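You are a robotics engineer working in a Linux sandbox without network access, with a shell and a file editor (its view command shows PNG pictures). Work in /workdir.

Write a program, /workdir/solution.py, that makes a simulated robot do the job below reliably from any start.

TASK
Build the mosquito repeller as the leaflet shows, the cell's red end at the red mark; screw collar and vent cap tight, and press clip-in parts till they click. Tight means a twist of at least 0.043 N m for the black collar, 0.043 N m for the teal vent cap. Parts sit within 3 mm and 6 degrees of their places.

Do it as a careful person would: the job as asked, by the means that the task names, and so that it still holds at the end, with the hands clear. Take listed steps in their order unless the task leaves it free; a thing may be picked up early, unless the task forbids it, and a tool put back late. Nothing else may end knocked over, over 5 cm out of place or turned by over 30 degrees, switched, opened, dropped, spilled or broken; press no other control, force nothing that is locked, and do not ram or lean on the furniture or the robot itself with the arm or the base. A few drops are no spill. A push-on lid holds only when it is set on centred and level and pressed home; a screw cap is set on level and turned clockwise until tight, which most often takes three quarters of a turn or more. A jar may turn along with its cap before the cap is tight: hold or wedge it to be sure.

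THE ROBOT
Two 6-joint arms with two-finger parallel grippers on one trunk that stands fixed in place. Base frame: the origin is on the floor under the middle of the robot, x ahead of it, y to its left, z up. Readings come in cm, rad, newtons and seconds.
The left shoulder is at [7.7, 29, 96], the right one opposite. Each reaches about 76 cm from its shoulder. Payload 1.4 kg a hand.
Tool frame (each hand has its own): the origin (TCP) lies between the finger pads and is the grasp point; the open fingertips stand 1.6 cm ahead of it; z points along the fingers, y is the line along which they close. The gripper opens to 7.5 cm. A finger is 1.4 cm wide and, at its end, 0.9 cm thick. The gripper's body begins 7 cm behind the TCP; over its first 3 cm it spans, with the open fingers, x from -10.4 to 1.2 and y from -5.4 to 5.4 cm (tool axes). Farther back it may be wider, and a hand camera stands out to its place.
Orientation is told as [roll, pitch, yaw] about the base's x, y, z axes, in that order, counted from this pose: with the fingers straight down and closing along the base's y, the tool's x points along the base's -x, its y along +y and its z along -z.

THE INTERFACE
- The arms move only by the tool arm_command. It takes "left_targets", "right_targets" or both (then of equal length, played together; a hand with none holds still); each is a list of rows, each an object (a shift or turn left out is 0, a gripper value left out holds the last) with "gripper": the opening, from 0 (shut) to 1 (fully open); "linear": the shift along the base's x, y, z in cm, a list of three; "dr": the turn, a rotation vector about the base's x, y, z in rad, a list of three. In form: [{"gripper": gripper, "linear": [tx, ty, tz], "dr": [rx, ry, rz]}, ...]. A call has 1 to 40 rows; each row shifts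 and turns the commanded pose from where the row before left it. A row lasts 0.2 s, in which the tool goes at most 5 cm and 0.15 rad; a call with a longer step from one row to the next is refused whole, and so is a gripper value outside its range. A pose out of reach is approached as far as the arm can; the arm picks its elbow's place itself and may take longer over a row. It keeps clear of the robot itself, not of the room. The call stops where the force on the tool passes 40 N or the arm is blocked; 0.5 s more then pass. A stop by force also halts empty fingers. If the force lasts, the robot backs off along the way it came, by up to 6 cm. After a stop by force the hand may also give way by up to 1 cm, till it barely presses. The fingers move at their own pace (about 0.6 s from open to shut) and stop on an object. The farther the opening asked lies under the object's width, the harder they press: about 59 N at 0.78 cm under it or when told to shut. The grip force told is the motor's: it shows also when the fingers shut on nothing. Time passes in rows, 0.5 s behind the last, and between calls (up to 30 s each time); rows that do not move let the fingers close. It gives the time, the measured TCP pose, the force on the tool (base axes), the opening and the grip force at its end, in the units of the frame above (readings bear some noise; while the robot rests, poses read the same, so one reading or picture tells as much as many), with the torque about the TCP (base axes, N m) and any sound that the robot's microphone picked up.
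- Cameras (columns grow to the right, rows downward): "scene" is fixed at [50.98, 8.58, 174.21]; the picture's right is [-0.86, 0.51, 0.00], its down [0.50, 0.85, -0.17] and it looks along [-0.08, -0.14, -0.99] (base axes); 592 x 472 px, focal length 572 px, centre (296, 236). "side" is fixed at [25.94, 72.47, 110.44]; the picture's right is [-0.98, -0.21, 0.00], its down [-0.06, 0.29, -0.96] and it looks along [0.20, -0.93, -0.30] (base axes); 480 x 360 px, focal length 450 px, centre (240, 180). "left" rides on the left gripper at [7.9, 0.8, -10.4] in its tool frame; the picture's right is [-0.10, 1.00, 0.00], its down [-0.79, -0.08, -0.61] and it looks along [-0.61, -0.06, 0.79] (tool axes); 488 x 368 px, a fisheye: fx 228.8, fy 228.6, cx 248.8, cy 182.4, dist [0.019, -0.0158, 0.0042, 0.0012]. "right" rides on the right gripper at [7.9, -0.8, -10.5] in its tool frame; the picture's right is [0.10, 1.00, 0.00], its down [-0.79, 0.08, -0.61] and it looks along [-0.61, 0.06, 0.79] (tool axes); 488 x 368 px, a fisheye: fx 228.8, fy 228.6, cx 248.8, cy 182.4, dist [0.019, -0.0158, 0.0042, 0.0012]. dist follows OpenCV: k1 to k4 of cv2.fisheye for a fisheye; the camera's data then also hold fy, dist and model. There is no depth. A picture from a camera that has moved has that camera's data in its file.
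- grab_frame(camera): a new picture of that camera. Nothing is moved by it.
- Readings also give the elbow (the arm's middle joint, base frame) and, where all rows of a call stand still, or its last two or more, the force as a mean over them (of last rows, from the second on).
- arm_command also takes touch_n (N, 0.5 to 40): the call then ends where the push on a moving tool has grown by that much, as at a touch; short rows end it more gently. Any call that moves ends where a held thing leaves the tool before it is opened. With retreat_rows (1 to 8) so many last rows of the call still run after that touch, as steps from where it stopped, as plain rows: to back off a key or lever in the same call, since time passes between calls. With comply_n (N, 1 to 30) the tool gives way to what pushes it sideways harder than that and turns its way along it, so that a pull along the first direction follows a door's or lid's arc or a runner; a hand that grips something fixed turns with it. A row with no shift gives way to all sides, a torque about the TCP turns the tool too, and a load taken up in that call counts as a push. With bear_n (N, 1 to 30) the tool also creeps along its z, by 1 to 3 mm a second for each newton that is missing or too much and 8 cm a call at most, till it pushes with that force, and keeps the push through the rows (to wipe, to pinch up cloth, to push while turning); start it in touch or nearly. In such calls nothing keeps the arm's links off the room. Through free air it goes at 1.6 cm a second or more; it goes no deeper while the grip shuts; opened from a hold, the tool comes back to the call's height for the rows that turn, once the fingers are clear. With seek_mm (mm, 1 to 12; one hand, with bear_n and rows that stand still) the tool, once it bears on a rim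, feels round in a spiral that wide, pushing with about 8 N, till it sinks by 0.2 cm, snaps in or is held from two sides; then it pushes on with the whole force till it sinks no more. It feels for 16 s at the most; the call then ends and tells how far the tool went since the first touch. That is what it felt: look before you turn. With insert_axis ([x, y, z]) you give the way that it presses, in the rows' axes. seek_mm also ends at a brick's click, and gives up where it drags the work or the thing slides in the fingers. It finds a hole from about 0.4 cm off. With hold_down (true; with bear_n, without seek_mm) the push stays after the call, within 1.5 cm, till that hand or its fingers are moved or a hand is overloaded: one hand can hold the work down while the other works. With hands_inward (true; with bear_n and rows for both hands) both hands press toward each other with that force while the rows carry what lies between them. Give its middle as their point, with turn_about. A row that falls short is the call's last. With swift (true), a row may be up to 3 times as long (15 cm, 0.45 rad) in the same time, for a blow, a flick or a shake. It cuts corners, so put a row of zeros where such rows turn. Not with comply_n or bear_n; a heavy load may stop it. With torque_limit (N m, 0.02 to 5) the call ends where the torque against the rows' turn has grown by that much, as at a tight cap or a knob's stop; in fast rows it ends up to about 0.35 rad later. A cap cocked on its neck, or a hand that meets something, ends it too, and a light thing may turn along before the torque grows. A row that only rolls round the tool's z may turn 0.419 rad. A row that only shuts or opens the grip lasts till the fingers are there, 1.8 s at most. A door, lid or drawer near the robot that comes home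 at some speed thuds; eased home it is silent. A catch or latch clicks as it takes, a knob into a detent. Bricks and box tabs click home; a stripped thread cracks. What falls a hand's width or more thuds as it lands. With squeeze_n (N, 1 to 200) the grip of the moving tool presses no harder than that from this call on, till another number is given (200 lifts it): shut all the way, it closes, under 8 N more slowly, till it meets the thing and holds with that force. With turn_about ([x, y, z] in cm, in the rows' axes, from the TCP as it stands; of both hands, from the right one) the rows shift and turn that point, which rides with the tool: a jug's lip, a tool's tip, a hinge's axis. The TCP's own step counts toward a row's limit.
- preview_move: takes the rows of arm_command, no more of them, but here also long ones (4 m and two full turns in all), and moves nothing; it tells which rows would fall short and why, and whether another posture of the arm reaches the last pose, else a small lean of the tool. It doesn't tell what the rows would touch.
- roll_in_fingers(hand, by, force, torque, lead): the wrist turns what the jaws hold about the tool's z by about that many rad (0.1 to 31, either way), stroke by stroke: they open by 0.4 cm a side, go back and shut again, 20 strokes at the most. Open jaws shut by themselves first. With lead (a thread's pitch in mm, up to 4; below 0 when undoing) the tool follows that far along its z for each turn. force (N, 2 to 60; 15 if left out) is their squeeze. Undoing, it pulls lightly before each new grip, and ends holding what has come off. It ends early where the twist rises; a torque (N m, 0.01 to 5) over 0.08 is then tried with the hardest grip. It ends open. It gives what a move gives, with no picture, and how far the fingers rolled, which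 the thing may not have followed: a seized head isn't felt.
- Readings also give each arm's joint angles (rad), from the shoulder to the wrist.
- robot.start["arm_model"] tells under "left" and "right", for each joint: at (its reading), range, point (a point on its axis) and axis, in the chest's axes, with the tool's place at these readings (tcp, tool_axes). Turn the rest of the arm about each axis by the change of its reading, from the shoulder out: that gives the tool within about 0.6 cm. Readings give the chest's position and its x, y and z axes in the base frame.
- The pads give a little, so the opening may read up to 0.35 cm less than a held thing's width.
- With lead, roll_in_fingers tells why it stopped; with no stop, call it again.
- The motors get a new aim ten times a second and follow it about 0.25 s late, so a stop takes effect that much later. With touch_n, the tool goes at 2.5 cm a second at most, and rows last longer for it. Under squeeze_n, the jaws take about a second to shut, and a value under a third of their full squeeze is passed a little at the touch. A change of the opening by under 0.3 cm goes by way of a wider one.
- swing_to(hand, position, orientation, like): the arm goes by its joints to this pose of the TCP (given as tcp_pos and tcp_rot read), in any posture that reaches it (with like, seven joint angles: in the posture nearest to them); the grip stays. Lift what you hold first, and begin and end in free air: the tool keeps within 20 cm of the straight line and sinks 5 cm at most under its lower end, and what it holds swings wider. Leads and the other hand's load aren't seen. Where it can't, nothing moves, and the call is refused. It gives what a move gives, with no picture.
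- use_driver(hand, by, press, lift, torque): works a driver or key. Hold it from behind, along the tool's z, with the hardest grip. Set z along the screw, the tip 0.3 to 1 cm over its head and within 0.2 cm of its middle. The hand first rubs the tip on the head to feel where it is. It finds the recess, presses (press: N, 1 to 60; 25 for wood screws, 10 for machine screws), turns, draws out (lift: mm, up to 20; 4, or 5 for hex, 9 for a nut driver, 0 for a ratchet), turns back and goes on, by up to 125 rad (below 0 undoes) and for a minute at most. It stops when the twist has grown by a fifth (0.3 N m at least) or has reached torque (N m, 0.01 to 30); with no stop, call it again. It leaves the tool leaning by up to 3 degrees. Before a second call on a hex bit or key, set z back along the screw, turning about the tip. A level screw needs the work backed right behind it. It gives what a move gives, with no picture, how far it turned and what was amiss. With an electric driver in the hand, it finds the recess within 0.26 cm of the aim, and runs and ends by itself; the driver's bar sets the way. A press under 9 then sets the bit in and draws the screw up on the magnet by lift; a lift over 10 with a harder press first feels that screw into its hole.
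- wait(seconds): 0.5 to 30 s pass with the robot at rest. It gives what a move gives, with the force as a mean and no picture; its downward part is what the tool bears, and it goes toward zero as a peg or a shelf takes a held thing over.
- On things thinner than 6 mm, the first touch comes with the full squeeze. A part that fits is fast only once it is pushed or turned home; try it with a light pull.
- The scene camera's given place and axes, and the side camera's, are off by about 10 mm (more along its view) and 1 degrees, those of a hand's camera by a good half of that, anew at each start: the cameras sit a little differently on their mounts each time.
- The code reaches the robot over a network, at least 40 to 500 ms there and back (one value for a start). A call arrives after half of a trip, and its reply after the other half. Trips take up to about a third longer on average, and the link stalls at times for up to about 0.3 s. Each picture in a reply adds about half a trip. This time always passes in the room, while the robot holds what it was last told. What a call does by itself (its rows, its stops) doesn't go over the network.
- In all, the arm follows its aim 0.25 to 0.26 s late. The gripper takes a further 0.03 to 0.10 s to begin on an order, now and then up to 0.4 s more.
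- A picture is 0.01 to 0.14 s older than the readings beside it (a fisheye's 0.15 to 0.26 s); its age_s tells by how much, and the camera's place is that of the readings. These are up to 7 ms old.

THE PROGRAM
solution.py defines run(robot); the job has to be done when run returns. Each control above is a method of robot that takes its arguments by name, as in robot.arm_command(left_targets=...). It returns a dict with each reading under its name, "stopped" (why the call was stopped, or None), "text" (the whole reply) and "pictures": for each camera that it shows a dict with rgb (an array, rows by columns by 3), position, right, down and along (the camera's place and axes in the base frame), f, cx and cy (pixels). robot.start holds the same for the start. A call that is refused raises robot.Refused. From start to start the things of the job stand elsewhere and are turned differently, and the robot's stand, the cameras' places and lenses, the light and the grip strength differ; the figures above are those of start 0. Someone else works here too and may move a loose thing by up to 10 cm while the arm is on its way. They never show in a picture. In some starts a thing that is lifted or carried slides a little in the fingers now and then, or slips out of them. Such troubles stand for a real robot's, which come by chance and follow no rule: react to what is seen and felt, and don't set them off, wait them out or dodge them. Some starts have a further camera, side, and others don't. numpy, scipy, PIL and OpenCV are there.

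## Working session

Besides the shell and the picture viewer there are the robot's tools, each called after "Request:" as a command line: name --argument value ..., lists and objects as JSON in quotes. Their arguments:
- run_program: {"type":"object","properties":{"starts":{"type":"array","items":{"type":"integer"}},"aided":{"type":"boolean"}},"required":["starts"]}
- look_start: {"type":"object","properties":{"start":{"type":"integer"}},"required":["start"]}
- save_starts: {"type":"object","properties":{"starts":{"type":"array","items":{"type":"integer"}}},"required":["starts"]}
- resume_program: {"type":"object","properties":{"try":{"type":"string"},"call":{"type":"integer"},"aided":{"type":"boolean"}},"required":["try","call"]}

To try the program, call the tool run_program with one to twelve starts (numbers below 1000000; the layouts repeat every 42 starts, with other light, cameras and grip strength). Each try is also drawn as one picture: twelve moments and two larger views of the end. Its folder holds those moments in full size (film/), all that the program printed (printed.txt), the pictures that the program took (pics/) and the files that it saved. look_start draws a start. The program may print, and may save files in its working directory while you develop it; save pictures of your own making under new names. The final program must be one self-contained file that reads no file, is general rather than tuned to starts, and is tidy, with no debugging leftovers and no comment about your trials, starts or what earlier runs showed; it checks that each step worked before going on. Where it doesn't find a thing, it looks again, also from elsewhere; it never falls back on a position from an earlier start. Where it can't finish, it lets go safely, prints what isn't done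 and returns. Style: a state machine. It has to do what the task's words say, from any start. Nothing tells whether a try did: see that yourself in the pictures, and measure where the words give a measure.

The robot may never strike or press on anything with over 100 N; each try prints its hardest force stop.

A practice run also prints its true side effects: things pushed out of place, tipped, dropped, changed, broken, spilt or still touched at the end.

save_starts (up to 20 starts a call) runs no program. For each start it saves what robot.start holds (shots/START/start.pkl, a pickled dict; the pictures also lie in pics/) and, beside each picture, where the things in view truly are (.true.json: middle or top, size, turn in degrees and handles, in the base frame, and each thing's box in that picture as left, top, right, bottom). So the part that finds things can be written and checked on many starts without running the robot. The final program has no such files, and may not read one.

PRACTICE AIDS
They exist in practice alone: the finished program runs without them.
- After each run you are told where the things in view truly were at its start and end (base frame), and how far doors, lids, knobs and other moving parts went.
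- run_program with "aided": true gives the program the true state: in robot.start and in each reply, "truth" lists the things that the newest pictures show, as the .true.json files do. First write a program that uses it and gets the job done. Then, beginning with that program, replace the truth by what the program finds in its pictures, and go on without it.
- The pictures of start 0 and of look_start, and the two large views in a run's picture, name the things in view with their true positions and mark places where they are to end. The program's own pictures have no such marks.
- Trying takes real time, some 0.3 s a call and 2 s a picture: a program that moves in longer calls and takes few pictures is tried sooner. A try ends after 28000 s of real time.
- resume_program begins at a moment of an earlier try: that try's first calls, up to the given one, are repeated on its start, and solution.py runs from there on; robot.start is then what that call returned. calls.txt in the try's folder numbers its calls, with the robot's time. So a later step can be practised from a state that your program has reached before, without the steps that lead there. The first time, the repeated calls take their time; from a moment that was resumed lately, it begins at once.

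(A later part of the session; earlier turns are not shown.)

```bash
cd /workdir && cat src/f_hand.py src/g_parts.py
```

```text
# ---------------------------------------------------------------- a hand with its camera

FINGER_OUTLINE = np.array([(-5.638, 0.261, -4.361), (-1.791, 0.013, 0.064), (-0.542, 0.036, 1.6), (0.547, 0.036, 1.6),
                           (0.547, 0.312, 1.6), (0.634, 0.744, -1.195), (0.749, 2.163, -4.886), (0.769, 2.31, -5.54)])
FINGER_OUTWARD = [-EY, -EY, EZ - EY, EZ, EY, EY, EY]
BODY_ROW = 262
CLEAR_FINGERS = 75      # edge points that match if both fingers stand out
DETOURS = ((-1, 0, 0.5), (-1, 0.5, 0.5), (-1, 1, 0), (0, -1, 1), (1, -1.6, 0.6))    # shoulder, elbow, wrist: up or outwards
ROUGH, FINE = (12, 9, 7, 5, 4, 3, 2, 2), (6, 4, 3, 2, 2)


def finger_outlines(opening):
    return [((FINGER_OUTLINE + [0, opening / 2, 0]) * [1, side, 1], np.array([1, side, 1])) for side in (-1, 1)]


def pad_evidence(view, cameras, margin):
    """How well the pad's rim, bluer inside than out, fits these camera poses (in the pad's frame)."""
    blue = np.log((view.image[..., 2] + 5) / (view.image[..., 0] + 5))
    rim = np.array([(s, t)[::k] for s in (-1, 1) for t in np.linspace(-0.92, 0.92, 12) for k in (-1, 1)])
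    outward = np.trunc(rim)
    facing = ((cameras[:, None, :2, 3] - rim * PAD_HALF) * outward).sum(2) > 0
    uv = []
    for d, z in ((-margin, PAD_TOP), (margin, np.where(facing, 0, PAD_TOP)[..., None])):
        X = np.c_[rim * PAD_HALF + d * outward, [0] * len(rim)] + z * EZ
        uv.append(view.pixels((X - cameras[:, None, :3, 3]) @ cameras[:, :3, :3]))
    contrast = np.clip(view.sample(uv[0], blue) - view.sample(uv[1], blue) - 0.3, -0.3, 0.6)
    return (contrast * view.shows(uv[0]) * view.shows(uv[1])).sum(1)


def likely_cameras(view, pad):
    """Camera poses from which the pad looks as it does, by a search that narrows step by step."""
    rng, root = np.random.default_rng(0), np.linalg.cholesky(view.cov)
    best = np.zeros((1, 6))
    for scale, margin in ((1.3, 1.6), (0.6, 1.1), (0.35, 0.7), (0.2, 0.45), (0.1, 0.3), (0.05, 0.25)):
        tries = np.vstack([best, best[rng.integers(len(best), size=2000)] + scale * rng.normal(size=(2000, 6))])
        d = tries @ root.T
        cameras = pose(Rotation.from_rotvec(d[:, 3:]).as_matrix() @ view.T[:3, :3], view.eye + d[:, :3])
        order = np.argsort(0.05 * (tries ** 2).sum(1) - pad_evidence(view, inverse(pad.T) @ cameras, margin))
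        best = tries[order[:30]]
    return cameras[order[:30:6]]


def table_grid(low, high, step):
    x, y = np.meshgrid(*(np.arange(a, b + 1e-6, step) for a, b in zip(low, high)), indexing="ij")
    return np.stack([x, y, TABLE + 0 * x], -1)


class Hand(Arm):
    """An arm that knows where its camera is and finds its way over the table."""

    def __init__(self, robot, name, sounds):
        super().__init__(robot, name, sounds)
        self.held, self.taken, self.touch, self.knocked = None, None, None, False
        self.span, self.opening = 0.0, self.OPEN
        self.white, self.whites = np.ones(3), []
        picture = robot.start["pictures"][name]
        self.mount = self.told_mount = inverse(self.chain.forward(self.u)) @ View(picture).T
        self.mount_matches = []
        self.fit_mount(picture)

    def fit_mount(self, picture):
        """Finds the camera's true place on the hand from the outline of the fingers. The best match so far counts."""
        shape = Shape(BLACK, 0.25)
        for outline, mirror in finger_outlines(self.width):
            for a, b, outward in zip(outline, outline[1:], FINGER_OUTWARD):
                facing = unit(self.mount[:3, 3] - a)
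                shape.line(a, b, facing, facing, outward * mirror, DARK)
        fingers, told, fits = Thing("fingers", np.eye(4), shape=shape), View(picture, self.told_mount), []
        told.free[BODY_ROW:] = 0
        for shift in product((-0.7, 0, 0.7), repeat=3):
            view = told.moved(shifted(told.T, shift), spread(*[0.6] * 3, *[0.005] * 3))
            fits.append((adjust([view], [fingers], [view], [], ROUGH)["fingers"][0], view.T))
        matched, mount = max(fits, key=lambda fit: fit[0])
        if matched > max(self.mount_matches, default=0):
            self.mount = mount
        self.mount_matches.append(matched)

    def view_of(self, picture):
        view = View(picture, self.mount)
        for outline, _ in finger_outlines(self.width):
            polygon = np.rint(view.project(outline)).astype(np.int32)
            polygon = np.vstack([polygon, [(polygon[-1, 0], 368), (polygon[0, 0], 368)]])
            cv2.polylines(cv2.fillPoly(view.free, [polygon], 0), [polygon], True, 0, 5)
        view.free[BODY_ROW:, 60:-60] = 0
        view.T, view.white = self.tool @ self.mount, self.white
        view.sensitivity = self.cal.sensitivity(self.u, view.eye - self.cal.x[15:18])
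        view.cov = view.sensitivity @ self.cal.P @ view.sensitivity.T + spread(*[0.01] * 3, *[0.0005] * 3)
        return view

    def snap(self):
        """A view taken with the arm at rest."""
        self.read(self.robot.wait(seconds=0.5))
        picture = self.robot.grab_frame(camera=self.name)["pictures"][self.name]
        if not self.held and len(self.mount_matches) < (3 if max(self.mount_matches) > CLEAR_FINGERS else 8):
            self.fit_mount(picture)
        return self.view_of(picture)

    def locate(self, view, landmarks, scene):
        """Fits the view to the pad and other landmarks; False if they don't look as expected."""
        expected = view.T

        def fit(start):
            trial = view.moved(expected)
            return *sum(adjust([trial], landmarks, [trial], scene, FINE, [start]).values()), trial

        searched = nudged(expected, -best_nudge(view, landmarks, scene, view.eye, view.cov + spread(*[0.15] * 3, 0, 0, 0)))
        fits = [fit(expected), fit(searched)]
        if all(matched < 0.45 * seen for matched, seen, _ in fits) or np.trace(view.cov[3:, 3:]) > 0.02 ** 2:
            fits += map(fit, likely_cameras(view, landmarks[0]))
        matched, seen, best = max(fits, key=lambda f: f[0] - 0.3 * f[1])
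        change = gap(best.T, expected)
        if matched < max(12, 0.35 * seen) or change @ np.linalg.solve(view.cov, change) > 60:
            return False
        view.T = best.T
        return True

    def take(self, name, T):
        """Notes a part between the fingers, at pose T in the tool frame."""
        self.held, self.taken, self.touch, self.knocked, self.span = Thing(name, T), T, None, False, self.width

    @property
    def emptied(self):
        return self.width < 0.75 * self.span - 0.1

    def check_grip(self, view, scene):
        """Fits the held part to a view, in the tool frame.

        A small part's size is a poor cue to its distance; a point at which it has touched something is a good one.
        """
        if self.emptied:
            raise Trouble(f"the {PARTS[self.held.name].title} has slipped out of the fingers")
        name, radius, own = self.held.name, self.held.shape.radius, view.moved(self.mount)
        scene = [Thing(thing.name, inverse(self.tool) @ thing.T) for thing in scene if thing.base or thing.name == "foot"]

        def fit(start, touch=None, search=False):
            anchor, depth = (EZ, min(0.12, 0.05 * radius ** 2)) if touch is None else (touch, 0.01)
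            ray, pivot = unit(anchor - own.eye), lever(start[:3, 3] - anchor)
            cov = spread(0.01, 0.04, 0.01, 0.002, 0.06 if radius < 1.5 or self.knocked else 0.012, 0.002)
            cov[3:, 3:] += np.outer(start[:3, 2], start[:3, 2]) * (0.06 if name == "ring" else 0) ** 2
            for direction, sigma in ((cross(ray, EY), 0.1 + 0.04 * radius * search), (ray, depth)):
                cov[:3, :3] += sigma ** 2 * np.outer(direction, direction)
            trial = Thing(name, start, pivot @ cov @ pivot.T)
            starts = [nudged(start, best_nudge(own, [trial], scene, start[:3, 3], trial.cov))] if search else []
            adjust([own], [trial], [trial], scene, FINE[search:], starts)
            trial.rating = rating(trial, [own], scene)
            return trial

        plain, searched = (fit(self.taken, self.touch, search) for search in (False, True))
        self.held = searched if searched.rating > plain.rating + 0.05 else plain
        if self.held.rating < SURE:
            swings = (0, -QUARTER, QUARTER, np.pi) if radius < 3 and self.held.rating < 0.5 else (0,)
            slid = max((fit(self.slid_pose(own, swing)) for swing in swings), key=lambda trial: trial.rating)
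            if slid.rating > max(self.held.rating + 0.2, FOUND):
                self.held, self.taken, self.touch = slid, slid.T, None

    def slid_pose(self, own, swing):
        """The held part's pose if it has slid down between the fingers, or swung in them by about this much."""
        down, search = unit(-self.tool[2, :3] * [1, 0, 1]), Search(self.held.name, [own], [])
        middle, R = apply(self.taken, self.held.shape.middle), about(1, swing)
        start = pose(R, middle - R @ middle) @ self.taken

        def poses(p):
            R = about(1, p[:, 2])
            return pose(R, EZ - R @ EZ + np.outer(p[:, 0], down) + np.outer(p[:, 1], cross(down, EY))) @ start

        sigma = np.array([0.25 * self.held.shape.radius, 0.04, 0.2])
        return search.climb(poses, np.zeros((12, 3)), sigma, [(12, 25, 1), (6, 25, 1), (3, 25, 1), (2, 25, 1)])[0][1]

    def touched(self, point, rise):
        """A touch has shown that a point of the held part stands this much higher than it seemed to the camera."""
        ray = point - self.mount[:3, 3]
        shift = ray * rise / (self.tool[2, :3] @ ray)
        self.taken = self.held.T = shifted(self.held.T, shift)
        self.touch = point + shift

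    @property
    def load_points(self):
        if not self.held:
            return ()
        shape = self.held.shape
        axis = np.outer([shape.corners[:, 2].min(), shape.corners[:, 2].max()], EZ)
        return apply(self.held.T, np.vstack([shape.corners, axis, shape.skin[::1 + len(shape.skin) // 150, :3]]))

    def line_to(self, T, start=None, step=1.5):
        """Joint waypoints along a straight line."""
        start = self.tool if start is None else start
        d = gap(T, start)
        n = int(max(norm(d[:3]) / step, norm(d[3:]) / 0.08)) + 1
        return [self.cal.joints_for(nudged(start, d * k / n)) for k in range(1, n + 1)]

    def clear_above(self, T, relief, opening):
        """The lowest pose straight above T from which the hand can travel."""
        poses = shifted(np.tile(T, (29, 1, 1)), np.outer(np.arange(29) / 2, EZ))
        poses = poses[:max(1, np.argmin(np.r_[self.cal.solve(poses)[1] > 0.01, False]))]
        return poses[np.argmax(np.r_[relief.wide_room(poses[:-1], opening, self.load_points) > 1.2, True])]

    def slide(self, T, step=1.0, **options):
        self.follow(self.line_to(T, step=step), **options)

    def travel(self, T, relief, opening=None):
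        """Goes up, over everything on the way, and straight down to T."""
        opening = self.opening if opening is None else opening
        widest = self.width if self.held else max(opening, self.width)
        leave, arrive = self.clear_above(self.tool, relief, self.width), self.clear_above(T, relief, widest)
        a, b = self.cal.joints_for(leave), self.cal.joints_for(arrive)
        least = min(1.0, *relief.wide_room(np.array([leave, arrive]), widest, self.load_points)) - 0.3
        s, ways = np.linspace(0, 1, 61)[:, None], []
        share, (error_a, error_b) = np.clip(s * 1.4 - 0.2, 0, 1), (self.cal.terms(u) @ self.cal.x for u in (a, b))
        for size, detour in product(np.arange(0, 0.7, 0.06), DETOURS):
            arch = np.minimum(1, 5 * np.minimum(s, 1 - s)) * size * np.array([0, *detour, 0, 0])
            path = np.clip(a + (b - a) * share + arch, self.chain.low, self.chain.high)
            tools = shifted(self.chain.forward(path + error_a + (error_b - error_a) * share), self.cal.x[15:18])
            ways.append((relief.wide_room(tools, widest, self.load_points).min(), path))
            if ways[-1][0] > least:
                break
        room, path = max(ways, key=lambda way: way[0])
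        if room < min(least, 0) - 0.5:
            raise Trouble(f"there is no free way for the {self.name} hand")
        length = np.r_[0, np.cumsum(np.abs(np.diff(path, axis=0) / [0.08, 0.08, 0.1, 0.1, 0.1, 0.13]).max(1) + 1e-6)]
        marks = length[-1] * (1 - (1 - np.linspace(0, 1, int(1.3 * length[-1]) + 2)[1:]) ** 1.3)
        path = np.array([np.interp(marks, length, column) for column in path.T]).T
        if norm(gap(leave, self.tool)) > 0.1:
            self.slide(leave, 1.5)
        self.opening = opening
        descent = self.line_to(T, arrive, 1.0) if norm(gap(T, arrive)) > 0.1 else []
        if not self.held and least < 0.5 and abs(opening - self.width) > 0.3 and len(path) > 2:
            self.follow(path[:len(path) // 3])
            path = path[len(path) // 3:]
        self.follow([*path, *[b] * bool(descent), *descent], None if self.held else opening)

    def vantage(self, point, distance, relief, bearing=0.0, slant=0.45):
        """A tool pose from which the camera sees the point well, from about this side."""
        away = point - self.chain.base
        bearings, slants, distances = (g.ravel() for g in np.meshgrid(
            np.arange(-1.6, 1.61, 0.2), np.arange(0.15, 1.2, 0.1), distance * np.array([1, 1.15, 1.35, 1.6, 2])))
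        turn = about(2, np.arctan2(away[1], away[0]) + bearings)
        ahead = np.arctan2(-self.mount[0, 2], self.mount[2, 2])
        R = turn @ about(1, ahead - slants - 0.3) @ DOWN
        eye = point - distances[:, None] * (turn @ about(1, -slants) @ -EZ)
        T = pose(R, eye - R @ self.mount[:3, 3])
        cost = np.abs(bearings - bearing) + 2 * np.abs(slants - slant) + 3 * (distances / distance - 1)
        for shares, top in ((np.linspace(0.2, 0.4, 4), relief.exact), (np.linspace(0.45, 1, 12), relief.coarse)):
            sight = point + (eye - point)[:, None] * shares[:, None]
            cost += 5 * (relief.height(sight, top) > sight[..., 2]).any(1)
        cost += 100 * ((self.cal.solve(T)[1] < 0.06) | (relief.wide_room(T, self.OPEN, self.load_points) < 1.3))
        return T[cost.argmin()], cost.min()

    def park(self, relief):
        u = np.array([0.55 * np.sign(self.chain.base[1]), 0.15, 0.15, -0.3, 0, 0])
        if np.abs(u - self.u).max() > 0.1:
            self.travel(self.cal.true_pose(u), relief)

    def open_to(self, opening):
        self.held, self.opening = None, min(opening, self.OPEN)
        self.grip(self.opening)


# ---------------------------------------------------------------- the parts

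UPRIGHT, PROPPED, LYING, INVERTED = about(1, [0, 1.16, QUARTER, np.pi])
ROUND_RESTS = (UPRIGHT, LYING, INVERTED)
PLUG_RESTS = (*ROUND_RESTS, PROPPED)
BOX_RESTS = (*ROUND_RESTS, about(0, QUARTER))
BOX_STOPS = (UPRIGHT, LYING, about(0, QUARTER))
LOOSE, CLIP, SCREW = range(3)


@dataclass
class Part:
    title: str
    rests: tuple                # the attitudes in which it can lie on a flat surface, the usual one first
    stops: tuple = ROUND_RESTS[:2]      # those in which it may be set down on its way
    turns: int = 0              # in how many turns about its z it fits; 0 for any
    hollow: tuple = None        # the middle of its hollow in the pad, and how deep it sits there
    widths: tuple = ()          # between the fingers, closing along its y and its x; one if it is round
    band: tuple = ()            # where along its z it can be gripped: from, best, to
    carrier: str = None         # the part that it is fitted to
    seat: np.ndarray = None     # its pose in the carrier's frame when it is home
    ledges: tuple = ()          # the heights above home at which it can catch on a rim, the highest first
    play: tuple = (0.05, 0.05)  # how far off it can be, along the carrier's x and y, and still go in
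    throat: float = 0.3         # how far below such a rim it must get to be surely in
    spare: float = 0.0          # how far above home the fingers may have to let go
    fixing: int = LOOSE
    thread: float = 0.0         # how far it turns from the start of its thread until it is tight
    straddle: float = 0.0       # how far the fingertips open to press on its top


PARTS = {
    "foot": Part("heater foot", (UPRIGHT,), turns=1),
    "shell": Part("heater shell", BOX_RESTS, BOX_STOPS, turns=2, widths=(5.0, 5.6), band=(1.0, 4.8, 6.7),
                  carrier="foot", seat=pose(t=(SOCKET_X, 0, FOOT_TOP)), ledges=(2.1, 0.78), fixing=CLIP, straddle=5.8),
    "cap": Part("vent cap", ROUND_RESTS, widths=(4.88,), band=(0.1, 1.5, 2.3),
                carrier="shell", seat=pose(t=(0, 0, SHELL_TOP)), ledges=(0.57,), fixing=SCREW, thread=3 * np.pi),
    "cover": Part("cell cover", (*BOX_RESTS, about(1, 0.45)), (UPRIGHT, about(0, 1.4), about(1, 0.85)), turns=2,
                  hollow=(-5.5, -11, 0.55), widths=(np.inf, 2.7), band=(0.55, 1.25, 1.9),
                  carrier="foot", seat=pose(t=(BAY_X, 0, FOOT_TOP - 0.55)), ledges=(0.55,), fixing=CLIP),
    "refill": Part("refill", BOX_RESTS, BOX_STOPS, turns=2, widths=(3.0, 3.6), band=(0.5, 2.8, 3.9),
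                   carrier="foot", seat=pose(t=(SOCKET_X, 0, 2.0)), ledges=(1.2,)),
    "cell": Part("heater cell", (LYING, UPRIGHT, INVERTED), (LYING,), hollow=(6, -11, 0.2), widths=(1.8,), band=(0, 3.2, 6.4),
                 carrier="foot", seat=pose(about(0, -QUARTER), (BAY_X, -3.2, 2.4)), ledges=(0.9,), play=(0.3, 0.055), spare=0.4),
    "ring": Part("heating ring", (UPRIGHT, about(0, 0.3), LYING, INVERTED), turns=2, hollow=(0, 1.8, 0.42),
                 widths=(2.84,), band=(0.45, 1.6, 2.2),
                 carrier="shell", seat=pose(t=(0, 0, 6.41)), ledges=(1.66, 0.42), fixing=CLIP, straddle=1.1),
    "collar": Part("collar", ROUND_RESTS, widths=(2.58,), band=(0.1, 1.2, 2.15),
                   carrier="refill", seat=pose(t=(0, 0, 4.28)), ledges=(1.92, 1.12), fixing=SCREW, thread=4 * np.pi),
    "button": Part("button cap", PLUG_RESTS, hollow=(-7.5, 1.8, 0.6), widths=(1.72,), band=(0.62, 1.1, 1.6),
                   carrier="foot", seat=pose(t=(LAMP_X, -2, FOOT_TOP - 0.62)), ledges=(0.62,), fixing=CLIP),
    "lens": Part("lamp lens", PLUG_RESTS, hollow=(-7.5, -4.5, 0.6), widths=(1.22,), band=(0.62, 1.1, 1.6),
                 carrier="foot", seat=pose(t=(LAMP_X, 2, FOOT_TOP - 0.62)), ledges=(0.62,), fixing=CLIP),
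    "holder": Part("wick holder", PLUG_RESTS, hollow=(-7.5, 9.8, 0.6), widths=(1.66,), band=(0.6, 1.0, 1.4),
                   carrier="refill", seat=pose(t=(0, 0, 4.8)), ledges=(0.6,), fixing=CLIP),
    "wick": Part("wick", (UPRIGHT, LYING), (LYING,), hollow=(7.2, -4.5, 1.2), widths=(0.7,), band=(0, 7.4, 8.5),
                 carrier="refill", seat=pose(t=(0, 0, 0.4)), ledges=(6.1,), play=(0.1, 0.1), throat=0.6),
}
STEPS = ("cell", "cover", "lens", "button", "refill", "holder", "collar", "wick", "shell", "ring", "cap")
HOLLOWS = np.array([np.add(PARTS[name].hollow[:2], offset) for name, offsets in (
    ("cover", np.outer([-3.9, 3.9], EY[:2])), ("cell", np.outer([-2.7, -1, 1, 2.7], EX[:2])), ("ring", np.outer([-1, 1], EY[:2])),
    ("button", [0]), ("lens", [0]), ("holder", [0]), ("wick", [0])) for offset in offsets])
```

```bash
cd /workdir && cat src/i_plan.py
```

```text
# ---------------------------------------------------------------- planning grips

FINGERTIP = 1.6
SHELL_CORNERS = np.arctan2([2.8, 2.8, -2.8, -2.8], [2.5, -2.5, 2.5, -2.5])     # yaws at which the fingertips stand on them
DRAWN_IN = 0.08         # how far the shutting fingers draw a part in
SLACK = np.pi / 18      # a part that is let go at this tilt falls onto its base


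def between_fingers(tools, points):
    """For each tool pose: which points lie in front of the fingers' faces."""
    x, _, z = np.moveaxis((points - tools[..., None, :3, 3]) @ tools[..., :3, :3], -1, 0)
    return (z < FINGERTIP - 0.1) & (z > -1.5) & (x < 0.55) & (x > finger_side(z)[0] + 0.15)


def strain(reach):
    """The price for working this close to a joint's limit; the arm's true shape is known only roughly."""
    return 3 * np.maximum(0.3 - reach, 0) + 20 * np.maximum(0.15 - reach, 0)


def tried_before(hand, tools, shunned):
    """The price for tool poses that are like grips (hand and tool pose) which have failed."""
    return sum(1.5 * (np.abs(tools - tool)[..., :3, :3].max((-1, -2)) < 0.45) for other, tool in shunned if other is hand)


def squared_up(name, T):
    """A round part's pose, turned about its own axis so that its y is level."""
    x, y, _ = (EZ + 0.015 * EX) @ T[:3, :3]
    return T if PARTS[name].turns else T @ pose(about(2, np.arctan2(y, x)))


def aligned(name, T, like):
    """A round part's pose, turned about its own axis to be like another."""
    return T if PARTS[name].turns else pose(turn_onto(like[:3, 2], T[:3, 2]) @ like[:3, :3], T[:3, 3])


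def gripped(name, T):
    """Where the shutting fingers put a part that had pose T in the tool frame."""
    R, by_ends = T[:3, :3], abs(T[1, 2]) > 0.8
    centre = SHAPES[name].middle if by_ends else PARTS[name].band[1] * EZ
    if by_ends or len(PARTS[name].widths) > 1:
        across = R[:, np.abs(R[1]).argmax()]
        R = turn_onto(across, np.sign(across[1]) * EY) @ R
    else:
        R = turn_onto(R[:, 2], unit(R[:, 2] * [1, 0, 1])) @ R
    return pose(R, apply(T, centre) * [1, 0, 1] - R @ centre - DRAWN_IN * EZ)


def like_turns(name):
    """The turns about its own axis that leave a part as it was."""
    return pose(about(2, YAWS[::len(YAWS) // PARTS[name].turns] if PARTS[name].turns else YAWS))


def seat_poses(name, carrier):
    return carrier.T @ PARTS[name].seat @ like_turns(name)


def lift_over(name, T, relief):
    """How far above a pose a part must be held to come in over everything under it."""
    X = apply(T, SHAPES[name].skin[:, :3])
    return relief.height(X, relief.exact).max() - X[:, 2].min() + 1.5


@dataclass
class Leg:
    """One grip by one hand, which takes a part to one of some equivalent poses."""
    hand: Hand
    grip: np.ndarray
    width: float
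    goals: np.ndarray
    final: bool
    cost: float


class Planner:
    """Finds the cheapest way from where a part lies to its seat, setting it down three times at the most.

    Costs are kept for each hand, direction of closing and kind of grip (tilt, depth and offset).
    A bold planner also tries grips off the middle and close to other things.
    """

    def __init__(self, name, bench, bold=False):
        self.name, self.part, self.shape, self.bench, self.bold = name, PARTS[name], SHAPES[name], bench, bold
        self.relief, part = bench.relief(name), self.part
        tilts, depths, offsets = (g.ravel() for g in np.meshgrid(
            np.arange(-18, 18) * np.pi / 18 if not bold else np.arange(-36, 36) * np.pi / 36,
            [-0.15, 0.05, 0.25, 0.45, 0.8, 1.5], [0, -0.3, 0.3] if bold else [0]))
        R = about(1, tilts) @ DOWN
        kinds = pose(R, part.band[1] * EZ + R[..., 2] * (depths - FINGERTIP)[:, None] + R[..., 0] * offsets[:, None])
        flank = np.outer(np.linspace(part.band[0], part.band[2], 40), EZ)
        contact = between_fingers(kinds, flank).mean(1) * (part.band[2] - part.band[0])
        contact = np.minimum(contact, 5 * np.maximum(depths, 0) + 2 * np.cos(tilts) ** 2)
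        firm = contact > 0.28
        self.weakness = 0.5 / np.minimum(contact[firm], 1.6) + np.abs(offsets[firm])
        closings = YAWS if len(part.widths) == 1 else np.arange(4) * QUARTER
        self.widths = np.resize(part.widths, len(closings))
        self.grips = pose(about(2, closings))[:, None] @ kinds[firm]
        traits = np.c_[tilts, depths, offsets][firm]
        apart = [np.abs(wrap(traits[:, None] + [turn, 0, 0] - traits)).sum(2) for turn in (-SLACK, SLACK)]
        self.beside = [np.where(d.min(1) < 0.01, d.argmin(1), np.arange(len(d))) for d in apart]

    def room(self, T, width, gap, tight=False):
        return np.concatenate([self.relief.close_room(batch, width, min(Arm.OPEN, width + gap), tight)
                               for batch in np.array_split(T, 1 + len(T) // 2000)])

    def costs(self, poses, lift, kinds=True, narrow=False, upright=2, leeway=0.0):
        """For part poses: the cost of each grip with each hand; infinite where it can't be done with reach to spare."""
        tool_z, tool_y = (np.einsum("pi,aki->pak", poses[:, 2, :3], self.grips[..., :3, k]) for k in (2, 1))
        high = (poses @ [0, 0, self.part.band[1], 1])[:, 2, None, None] > TABLE + 4
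        likely = (np.abs(tool_y) < (0.75 if narrow else 0.3)) & (-tool_z > np.where(high, 0.1, 0.45)) & kinds
        cost = np.full((len(self.bench.hands), *likely.shape), np.inf, np.float32)
        for width in set(self.widths) - {np.inf}:
            at = np.nonzero(likely & (self.widths == width)[:, None])
            T = poses[at[0]] @ self.grips[at[1:]]
            beyond = [lift * EZ + leeway * unit((T[:, :3, 3] - hand.chain.base) * [1, 1, 0]) for hand in self.bench.hands]
            reach = np.array([np.minimum(hand.cal.solve(T)[1], hand.cal.solve(shifted(T, shift))[1])
                              for hand, shift in zip(self.bench.hands, beyond)])
            price, open_ = np.full(len(T), np.inf), reach.max(0) > 0.05
            for gap, tight, extra in ((1.6, False, 0), (0.7, False, 0.5), (0.5, True, 1.5))[:1 + narrow + (narrow and self.bold)]:
                room = self.room(T[open_], width, gap, tight)
                price[open_] = np.where(room > 0.03, extra + 3 * np.maximum(0.3 - room, 0), np.inf)
                open_ &= np.isinf(price)
            price += upright * np.arccos(np.minimum(-tool_z[at], 1)) ** 2 + 4 * tool_y[at] ** 2
            for k in range(len(cost)):
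                cost[(k, *at)] = np.where(reach[k] > 0.05, price + strain(reach[k]), np.inf)
        return cost

    def stops(self, rests, *wishes):
        """Poses in which the part can be set down on a flat, free spot, some near given points, and a price for each."""
        pad = self.bench.pad.T[:3, 3]
        spots = (pad * [1, 1, 0] + table_grid((-10, -21), (8, 24), 1.0)).reshape(-1, 3)
        levels = self.relief.height(spots, self.relief.exact)
        around = self.relief.height(spots[:, None] + max(4, 1.4 * self.shape.radius) * about(2, YAWS)[..., 0], self.relief.coarse)
        crowd = (around - levels[:, None]).clip(0, 4).mean(1) + 99 * (levels > TABLE + PAD_TOP + 0.1)
        wishes = [(np.clip(pad[0], 33, 38), 0.3 * pad[1]), pad[:2] - [3, 5], *(point[:2] for point in wishes)]
        found = []
        for rest in rests:
            outline = self.shape.edges[::1 + len(self.shape.edges) // 60, :3]
            low = (outline @ rest[2]) < (outline @ rest[2]).min() + 0.4
            for yaw in YAWS if abs(rest[2, 2]) < 0.99 else YAWS[:8] if self.part.turns else [0]:
                poses = laid(self.shape, np.tile(about(2, yaw) @ rest, (len(spots), 1, 1)), spots, levels)
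                X = outline @ poses[0, :3, :3].T + poses[:, None, :3, 3]
                free = self.relief.height(X, self.relief.coarse).max(1) < levels + 0.1
                free &= (over(self.bench.pad, X[:, low], 1.0) | (levels < TABLE + 0.1)[:, None]).all(1)
                free[free] = norm(X[free][:, low, None, :2] - pad[:2] - HOLLOWS, axis=3).min((1, 2), initial=9) > 1.3
                for wish in wishes:
                    price = norm(spots[:, :2] - wish, axis=1) + 4 * crowd + 99 * ~free
                    k = price.argmin()
                    if price[k] < 99:
                        found.append((squared_up(self.name, poses[k]), 0.2 * crowd[k] + 0.5 * (rest is not rests[0])))
                        free &= norm(spots - spots[k], axis=1) > 3
        return np.array([T for T, _ in found]).reshape(-1, 4, 4), np.array([price for _, price in found])

    def any_turn(self, cost):
        """Costs where the part may be given any of its like turns."""
        if self.part.turns:
            return np.minimum(cost, np.roll(cost, len(self.widths) // 2, -2))
        return np.broadcast_to(cost.min(-2, keepdims=True), cost.shape)

    def homes(self, seats):
        """The cost of each grip at the seat. A screwed part needs room for strokes."""
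        lift, leeway = lift_over(self.name, seats[0], self.relief), 0 if self.bold else 1.5
        home = self.costs(shifted(seats[:1], self.part.spare * EZ), lift, narrow=True, upright=12, leeway=leeway)[:, 0]
        if self.part.fixing == SCREW:
            home = np.max([np.roll(home, k, 1) for k in range(4)], 0)
        return 2 * self.any_turn(home)

    def first_leg(self, shunned=()):
        """The next grip on the way to the seat, or None."""
        start = squared_up(self.name, self.bench.things[self.name].T)
        seats = seat_poses(self.name, self.bench.things[self.part.carrier])
        pick, home = self.costs(start[None], 3.0, narrow=True)[:, 0] + self.weakness, self.homes(seats)
        for costs, hand in zip(pick, self.bench.hands):
            costs += tried_before(hand, start @ self.grips, shunned)
        options = [(pick + home, seats, True)]
        stops, here, there = (), start[:3, 3], seats[0, :3, 3]
        if (pick + home).min() > 4.5 and np.isfinite(pick).any():
            stops, prices = self.stops(self.part.stops, here, there, (here + there) / 2)
        if len(stops):
            useful = np.isfinite(pick).any((0, 1)) | np.isfinite(home).any((0, 1)) | (self.weakness < 1)
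            take = self.any_turn(self.costs(stops, 3.0, useful | useful[self.beside].any(0)))
            put = np.minimum(take, np.minimum(*(take[..., k] for k in self.beside)) + 0.7)
            onward = (take + (home + self.weakness)[:, None]).min((0, 2, 3)) + prices + 3
            for _ in range(2):
                later = (put + onward[:, None, None]).min(1) + self.weakness
                onward = np.minimum(onward, (take + later[:, None]).min((0, 2, 3)) + prices + 4)
            k = ((pick[:, None] + put).min((0, 2, 3)) + onward).argmin()
            options.append((pick + put[:, k] + onward[k], stops[k] @ like_turns(self.name), False))
        cost, goals, final = min(options, key=lambda option: option[0].min())
        if not np.isfinite(cost).any():
            return None
        h, a, k = np.unravel_index(cost.argmin(), cost.shape)
        return Leg(self.bench.hands[h], self.grips[a, k], self.widths[a], goals, final, cost.min())


def freeing_leg(name, bench, shunned=()):
    """Any pinch that gets a part out of a tight place, or None. It has no goal of its own."""
    T, shape, relief = squared_up(name, bench.things[name].T), SHAPES[name], bench.relief(name)
    X = apply(T, np.vstack([shape.skin[::1 + len(shape.skin) // 400, :3], shape.edges[shape.edges[:, 15] < SIDE, :3]]))
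    tilts, depths, offsets = (g.ravel() for g in np.meshgrid(
        np.arange(-3, 6) * np.pi / 18, np.arange(-0.35, 0.36, 0.07) * np.ptp(X[:, 2]), np.arange(-0.6, 0.61, 0.2) * shape.radius))
    legs = []
    for axis, side, lean in product(T[:3, :3].T, (-1, 1), (0, -0.2, 0.2)):
        if abs(axis[2]) > 0.72:
            continue
        frame = about(2, np.arctan2(-side * axis[0], side * axis[1])) @ about(0, lean)
        R, y = frame @ about(1, tilts) @ DOWN, X @ frame[:, 1]
        tools = pose(R, X.mean(0) + np.c_[offsets, 0 * offsets, -depths] @ frame.T - FINGERTIP * R[..., 2])
        faced, shallower = (between_fingers(shifted(tools, rise * frame[:, 2]), X) for rise in (0, 0.2))
        low, high, inner_low, inner_high = (sign * np.where(mask, sign * y, -999).max(1) for mask in (faced, shallower) for sign in (-1, 1))
        contacts = [faced & (np.abs(y - end[:, None]) < 0.08) for end in (low, high)]
        near, far = (mask @ X / np.maximum(mask.sum(1), 1)[:, None] for mask in contacts)
        skew, widths = angle_between(unit(far - near), frame[:, 1]), high - low
        firm = (skew < 0.5) & (inner_high - inner_low > np.maximum(widths - 0.15, 0.5)) & (widths < Arm.OPEN - 0.6)
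        if not firm.any():
            continue
        tools = shifted(tools, np.outer((low + high) / 2 - tools[:, :3, 3] @ frame[:, 1], frame[:, 1]))[firm]
        least, most = widths[firm].min(), widths[firm].max()
        cost = (2 * tilts ** 2 + 2 * skew + np.abs(offsets) / shape.radius + 2 / (1 + np.minimum(*(mask.sum(1) for mask in contacts))))[firm]
        cost += 3 * abs(lean) + 99 * (relief.close_room(tools, least, most + 0.5, tight=True) < 0.03)
        cost += 1.5 * (relief.close_room(tools, least, most + 1.0) < 0.1)
        for hand in bench.hands:
            reach = np.minimum(hand.cal.solve(tools)[1], hand.cal.solve(shifted(tools, 3 * EZ))[1])
            total = cost + strain(reach) + 99 * (reach < 0.05) + tried_before(hand, tools, shunned)
            k = total.argmin()
            legs.append(Leg(hand, inverse(T) @ tools[k], widths[firm][k], None, False, total[k]))
    return min((leg for leg in legs if leg.cost < 99), key=lambda leg: leg.cost, default=None)


def better_place(bench):
    """A grip on the foot's socket and a shift that slide the foot to where the left hand works at ease, or None."""
    foot, hand, relief = bench.things["foot"], bench.hands[0], bench.relief("foot")

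    def awkwardness(shifts):
        """By how much the foot is too far from the shoulder, or too near."""
        marks = apply(foot.T, [(SOCKET_X, 0, 0), (0, 0, 0), (LAMP_X, -2, 0), (LAMP_X, 2, 0)])
        distances = norm((marks + shifts[:, None] - hand.chain.base)[..., :2], axis=2)
        return np.maximum(distances[:, :2].max(1) - 38, 0) + np.maximum(27 - distances.min(1), 0)

    shifts = (table_grid((-14, -4), (10, 16), 1.0) * [1, 1, 0]).reshape(-1, 3)
    rim = apply(foot.T, foot.shape.edges[::3, :3])
    ends, pad = rim + shifts[:, None], bench.pad.T[:3, 3]
    swept = rim + (shifts[:, None] * np.linspace(0.1, 1, 16)[:, None])[:, :, None]
    cost = awkwardness(shifts) + 0.2 * norm(shifts, axis=1)
    cost += 3 * (relief.height(swept[:, 4:], relief.coarse) > TABLE + 0.1).any((1, 2))
    cost += 99 * ((relief.height(swept, relief.fine) > TABLE + 0.1).any((1, 2))
                  | (np.abs(ends[..., 0] - pad[0]).max(1) > 15) | (ends[..., 1].mean(1) > pad[1] + 40))
    shift = shifts[cost.argmin()]
    if cost.min() > 99 or awkwardness(np.zeros((1, 3)))[0] < max(5, awkwardness(shift[None])[0] + 2):
        return None
    closings, tilts = (g.ravel() for g in np.meshgrid(np.arange(4), np.arange(-3, 5) * np.pi / 18))
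    R = about(2, closings * QUARTER) @ about(1, tilts) @ DOWN
    tips = [SOCKET_X, 0, FOOT_TOP + 0.15] + np.outer(0.6 * np.abs(np.sin(tilts)), EZ)
    tools, widths = foot.T @ pose(R, tips - FINGERTIP * R[..., 2]), np.where(closings % 2, 4.88, 4.26)
    reach = np.min([hand.cal.solve(shifted(tools, d))[1] for d in (0 * EZ, 3 * EZ, shift)], 0)
    room = np.min([relief.close_room(shifted(tools, share * shift), 4.2, 6.6) for share in (0, 0.5, 1)], 0)
    cost = 2 * tilts ** 2 + strain(reach) + 99 * ((reach < 0.05) | (room < 0))
    k = cost.argmin()
    return Leg(hand, inverse(foot.T) @ tools[k], widths[k], shifted(foot.T, shift), False, cost[k]) if cost[k] < 99 else None


def pressing_leg(name, bench, by_sides):
    """The hand and its pose for pressing on a fitted part's top with the fingertips, or for gripping the shell; or None."""
    thing, relief = bench.things[name], bench.relief(*[name] * by_sides)
    if by_sides:
        yaws, top, width = [-QUARTER, QUARTER], SHELL_TOP - 1.8, PARTS[name].widths[1]
    elif name == "shell":
        yaws, top, width = SHELL_CORNERS, SHELL_TOP, PARTS[name].straddle
    else:
        yaws, top, width = YAWS, thing.shape.corners[:, 2].max(), PARTS[name].straddle
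    yaws, tilts = (g.ravel() for g in np.meshgrid(yaws, np.arange(-2, 4) * np.pi / 18))
    R = about(2, yaws) @ about(1, tilts) @ DOWN
    grips = pose(R, top * EZ - FINGERTIP * R[..., 2])
    tools = shifted(thing.T @ grips, 0.3 * EZ)
    cost = 8 * tilts ** 2 + 99 * (relief.close_room(tools, width, width, tight=True) < -0.1)
    cost += 2 * (relief.wide_room(shifted(tools, EZ), width) < 0.3)
    legs = []
    for hand in bench.hands:
        reach = np.minimum(hand.cal.solve(tools)[1], hand.cal.solve(shifted(tools, 3 * EZ))[1])
        total = cost + strain(reach) + 99 * (reach < 0.05)
        legs.append(Leg(hand, grips[total.argmin()], width, None, False, total.min()))
    return min((leg for leg in legs if leg.cost < 99), key=lambda leg: leg.cost, default=None)


def crowding(name, bench, places):
    """The other loose parts that are close to some places of a part, the most hindering first."""
    radius, loose = SHAPES[name].radius, [thing for thing in bench.scene if thing.name in set(STEPS) - {name} and not thing.base]
    gaps = {thing: min(norm((thing.middle - place)[:2]) for place in places) - radius - thing.shape.radius for thing in loose}
    return [thing.name for thing in sorted(loose, key=lambda thing: gaps[thing] - 0.5 * thing.middle[2]) if gaps[thing] < 2]


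def likeliest_hole(misses, play):
    """Where a hole most likely is, given the offsets at which a part has caught on its rim and its play each way."""
    grid = table_grid((-0.4, -0.4), (0.4, 0.4), 0.02)[..., :2]
    odds = (1 + (norm(grid, axis=-1) / 0.12) ** 2) ** -2.5
    for miss in misses:
        odds *= 1 - 0.92 * np.exp(-0.5 * norm((grid - miss[:2]) / play, axis=-1) ** 4)
    return np.r_[grid.reshape(-1, 2)[cv2.GaussianBlur(odds, (0, 0), 2).argmax()], 0]
```

```bash
cd /workdir && cat src/j_bench.py; ls runs | tail -14; ls runs/046_start916 | grep ck | head -50
```

```text
# ---------------------------------------------------------------- what is where

LYING_STILL = spread(0.15, 0.15, 0.005, 0.001, 0.001, 0.03)
SNUG = spread(0.02, 0.02, 0.005, 0.001, 0.001, 0.03)
SURVEY = {"right": [((-2, -8), 0), ((-1, -20), -0.6), ((-2, -2), 0.5), ((1, -16), 0.4)],
          "left": [((-2, 8), 0), ((-3, 26), 0.3), ((-2, 2), -0.4), ((1, 22), -0.7)]}
SIDES = (((-0.6, 0.45), (0.6, 0.7)), ((1.3, 0.45), (-1.3, 0.8)), ((0, 0.9), (0, 0.2)))      # bearing and slant of views


class Bench:
    """The things on the table, as the hands' cameras have seen them. The pad fixes the frame."""

    def __init__(self, robot):
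        self.sounds = []
        self.hands = [Hand(robot, name, self.sounds) for name in ("left", "right")]
        self.things, self.lost, self.views = {"trunk": Thing("trunk", np.eye(4))}, {}, []
        views = [hand.view_of(robot.start["pictures"][hand.name]) for hand in self.hands]
        self.place_pad(views + [View(robot.start["pictures"]["scene"])])
        self.lost, self.sought = {name: None for name in PARTS}, set()

    def place_pad(self, views):
        grid = table_grid((25, -35), (65, 20), 1)
        maps = [pad_evidence(view, shifted(np.tile(view.T, (grid.size // 3, 1, 1)), -grid.reshape(-1, 3)), 1.6) for view in views]
        total = sum(cv2.dilate(m.reshape(grid.shape[:2]), np.ones((5, 5))) for m in maps)
        self.pad = self.things["pad"] = Thing("pad", pose(t=grid.reshape(-1, 3)[cv2.GaussianBlur(total, (0, 0), 1.5).argmax()]))
        self.things["leaflet"] = Thing("leaflet", pose(about(1, -0.94), (LEAFLET_X, 9.5, 0)), base=self.pad)

    @property
    def scene(self):
        return list(self.things.values())

    def relief(self, *without):
        """The heights to keep above; where a lost part may be, that is its own height."""
        things, blanket = [thing for thing in self.scene if thing.name not in without], 0
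        for name, place in self.lost.items():
            height = np.ptp(SHAPES[name].corners[:, 2]) + PAD_TOP
            if place is None:
                blanket = max(blanket, min(height, 9))
            else:
                radius = SHAPES[name].radius + 2 if name in self.sought else 13
                things.append(Thing("area", pose(t=(*place[:2], TABLE)), shape=Shape(WOOD, 9).drum(radius, 0, height)))
        return Relief(things, blanket)

    def use(self, hand):
        """Gets the other hand out of the way."""
        for other in self.hands:
            if other is not hand:
                other.park(self.relief())

    def place(self, found):
        """Notes where a part is; what is fitted to it goes along."""
        self.lost.pop(found.name, None)
        self.sought.discard(found.name)
        for thing in self.scene:
            if thing.base and thing.base.name == found.name:
                thing.base = found
        self.things[found.name] = found

    def lose(self, name):
        self.lost[name] = self.things.pop(name).middle

    def look(self, hand, name=None):
        """Takes a picture and fits the camera, the held part and the things in view to it.

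        Returns the view; the named part gets a rating of how well it was seen.
        """
        view = hand.snap()
        view.beside_pad = view.without([self.pad], 15).free
        if hand.held:
            hand.check_grip(view, self.scene)
            view = view.without([Thing(hand.held.name, view.T @ inverse(hand.mount) @ hand.held.T)], 5)
        expected, prior, scene = view.T, view.cov, self.scene
        near = [thing for thing in scene if thing.name in PARTS and norm(thing.middle - view.eye) < 32
                and view.shows(view.project(apply(thing.T, thing.shape.corners))).mean() > 0.2]
        located = hand.locate(view, [self.pad, *near], scene)
        if name in self.things:
            target = self.things[name].base or self.things[name]
            target.cov = target.cov + spread(0.3, 0.3, 0, 0, 0, 0.05) * (0.01 if target.snug else 1)
            group = [thing for thing in scene if target in (thing, thing.base)]
            start = nudged(target.T, best_nudge(view, group, scene, target.T[:3, 3], target.cov))
            adjust([view], group, [target], scene, FINE[1:], [start])
        if located:
            loose = [thing for thing in scene if thing.name in PARTS and not thing.base and any(thing in (t, t.base) for t in near)]
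            for thing in loose:
                thing.cov = SNUG if thing.snug else LYING_STILL if thing.level else thing.cov + spread(*[0.1] * 3, *[0.02] * 3)
            start, view.T = view.T, expected
            adjust([view], [self.pad, *near], [view, *loose], scene, (3, 2, 2), [start])
            hand.cal.learn(view.sensitivity, prior, gap(view.T, expected), view.cov + spread(*[0.02] * 3, *[0.001] * 3))
            self.things["trunk"].T = pose(t=hand.cal.x[15:18] * [1, 1, 0])
            self.views = [*self.views[-11:], view]
            self.balance(hand, view)
        if name in self.things:
            self.things[name].rating = rating(self.things[name], [view], scene)
        return view

    def measure(self, name, views):
        """A fitted part as the views show it, and how far its highest end stands above its place."""
        home, scene = self.things[name], self.scene
        pivot = lever(home.T[:3, 3] - home.middle)
        cov = pivot @ spread(0.04, 0.04, 0.3, 0.05, 0.05, 0.01) @ pivot.T
        fits = [Thing(name, home.T, cov) for _ in range(2)]
        for seen, step in zip(fits, (np.zeros(6), best_nudge(views[-1], [home], scene, home.T[:3, 3], cov))):
            adjust(views, [seen], [seen], scene, FINE[2:], [nudged(home.T, step)])
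            seen.rating = rating(seen, views, scene)
        best = fits[1] if fits[1].rating > fits[0].rating + 0.15 else fits[0]
        ends = np.outer(home.shape.corners[:, 2], EZ)
        return best, (apply(best.T, ends) - apply(home.T, ends))[:, 2].max()

    def check_around(self, view, point, needed=None):
        """Gives up the places of loose parts near a point that the view does not confirm."""
        strays = {needed} if needed and self.things[needed].rating < FOUND and not self.things[needed].base else set()
        for thing in self.scene if view in self.views else ():
            if thing.name in PARTS and not thing.base and norm(thing.middle[:2] - point[:2]) < 20:
                shown = view.skin(thing, self.scene)[2].sum()
                if shown > max(40, 0.4 * view.skin(thing, [], masked=False)[2].sum()) and rating(thing, [view], self.scene) < 0.1:
                    strays.add(thing.name)
        for name in strays:
            self.lose(name)
        if strays:
            self.views = [view]
            raise Trouble("no longer in its place: " + ", ".join(PARTS[name].title for name in strays))

    def balance(self, hand, view):
        """Takes the pad's colour as the camera's grey."""
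        uv = view.skin(self.pad, self.scene)[0]
        if len(uv) > 300 and len(hand.whites) < 6:
            hand.whites.append(np.median(view.sample(uv), 0))
            hand.white[:], view.beside_pad = np.median(hand.whites, 0), view.without([self.pad], 15).free
            for old in self.views:
                old.maps.pop("colours", None)

    def look_at(self, hand, point, distance, name=None, **where):
        relief = self.relief()
        T, cost = hand.vantage(point, distance, relief, **where)
        if cost < 100:
            self.use(hand)
            hand.travel(T, relief)
            self.look(hand, name)

    def nearest_hand(self, point):
        return min(self.hands, key=lambda hand: norm(point - hand.chain.base) + 15 * bool(hand.held))

    def search(self, name, grid):
        """Looks for a part in the recent views and keeps it if it is found."""
        found, known, foot = [], self.things.get(name), self.things.get("foot")
        for platform in (self.pad, foot) if self.views else ():
            if platform is self.pad or foot and name != "foot" and over(foot, grid, -1).any() and not (found and found[0].rating > SURE):
                found = sorted(found + Search(name, self.views, self.scene, platform).run(grid, known), key=lambda thing: -thing.rating)
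        if found and found[0].rating > FOUND:
            rivals = [thing.rating for thing in found if name != "wick" and thing.T[:3, 2] @ found[0].T[:3, 2] < 0.95]
            found[0].lead = found[0].rating - max(rivals, default=0)
            self.place(found[0])
        elif name in self.things:
            self.lose(name)
        elif found and (found[0].rating > 0.15 or self.lost[name] is None):
            self.lost[name] = found[0].middle
        return found[0] if found else None

    def survey(self, turn=0.0):
        """Looks over the whole table and searches it for the parts that are lost."""
        self.views, centre, doubtful = [], self.pad.T[:3, 3], "foot" in self.lost
        for hand in reversed(self.hands):
            for offset, bearing in SURVEY[hand.name]:
                self.look_at(hand, centre + [*offset, 0], 33, bearing=bearing + turn)
        for name in [name for name in PARTS if name in self.lost]:
            self.search(name, table_grid(centre[:2] - [16, 34], centre[:2] + [13, 42], 0.4))
        if doubtful and "foot" in self.things and self.things["foot"].rating < SURE:
            self.inspect("foot", self.things["foot"].middle, 4, 25, turn)

    def look_around(self, point, distance, turn=0.0, name=None, sides=SIDES[0]):
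        """Looks at a place from two sides."""
        hand = self.nearest_hand(point)
        for bearing, slant in sides:
            self.look_at(hand, point, distance, name, bearing=bearing + wrap(turn, 1.5), slant=slant)

    def inspect(self, name, point, reach, distance, turn=0.0):
        """Searches a place for a part with fresh views, and goes closer and further round while its pose is in doubt."""
        self.views = []
        for sides in SIDES:
            self.look_around(point, distance, turn, sides=sides)
            found = self.search(name, table_grid(point[:2] - reach, point[:2] + reach, 0.3))
            if not found or found.rating < 0.1 or found.rating > SURE and found.lead > 0.2:
                break
            point, reach, distance = found.middle, 2, 14 + found.shape.radius

    def find_lost(self, turn, needed):
        """Looks for lost parts around where they were, and for those that are needed now all over the table."""
        for name, place in list(self.lost.items()):
            if place is not None and (name in needed or name not in self.sought):
                self.inspect(name, place, 13, 27, turn)
                if name in self.lost:
                    self.sought.add(name)
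        if set(needed) & set(self.lost):
            self.survey(wrap(turn + 0.3, 1.2))
045_start875
045_start877
046_start884
046_start885
046_start887
046_start891
046_start893
046_start896
046_start901
046_start905
046_start908
046_start916
046_start919
046_start922
L0978_wick.png
L0981_wick.png
L1048_wick.png
L1051_wick.png
L1055_wick.png
L1058_wick.png
L1062_wick.png
L1066_wick.png
L1136_wick.png
L1140_wick.png
ck0000.pkl
ck0026.pkl
ck0033.pkl
ck0042.pkl
ck0050.pkl
ck0057.pkl
ck0068.pkl
ck0071.pkl
ck0078.pkl
ck0088.pkl
ck0091.pkl
ck0098.pkl
ck0104.pkl
ck0119.pkl
ck0122.pkl
ck0129.pkl
ck0139.pkl
ck0142.pkl
ck0149.pkl
ck0156.pkl
ck0177.pkl
ck0180.pkl
ck0187.pkl
ck0198.pkl
ck0201.pkl
ck0209.pkl
ck0230.pkl
ck0233.pkl
ck0240.pkl
ck0242.pkl
ck0248.pkl
ck0250.pkl
ck0256.pkl
ck0258.pkl
ck0264.pkl
ck0266.pkl
ck0273.pkl
ck0275.pkl
ck0288.pkl
ck0302.pkl
```

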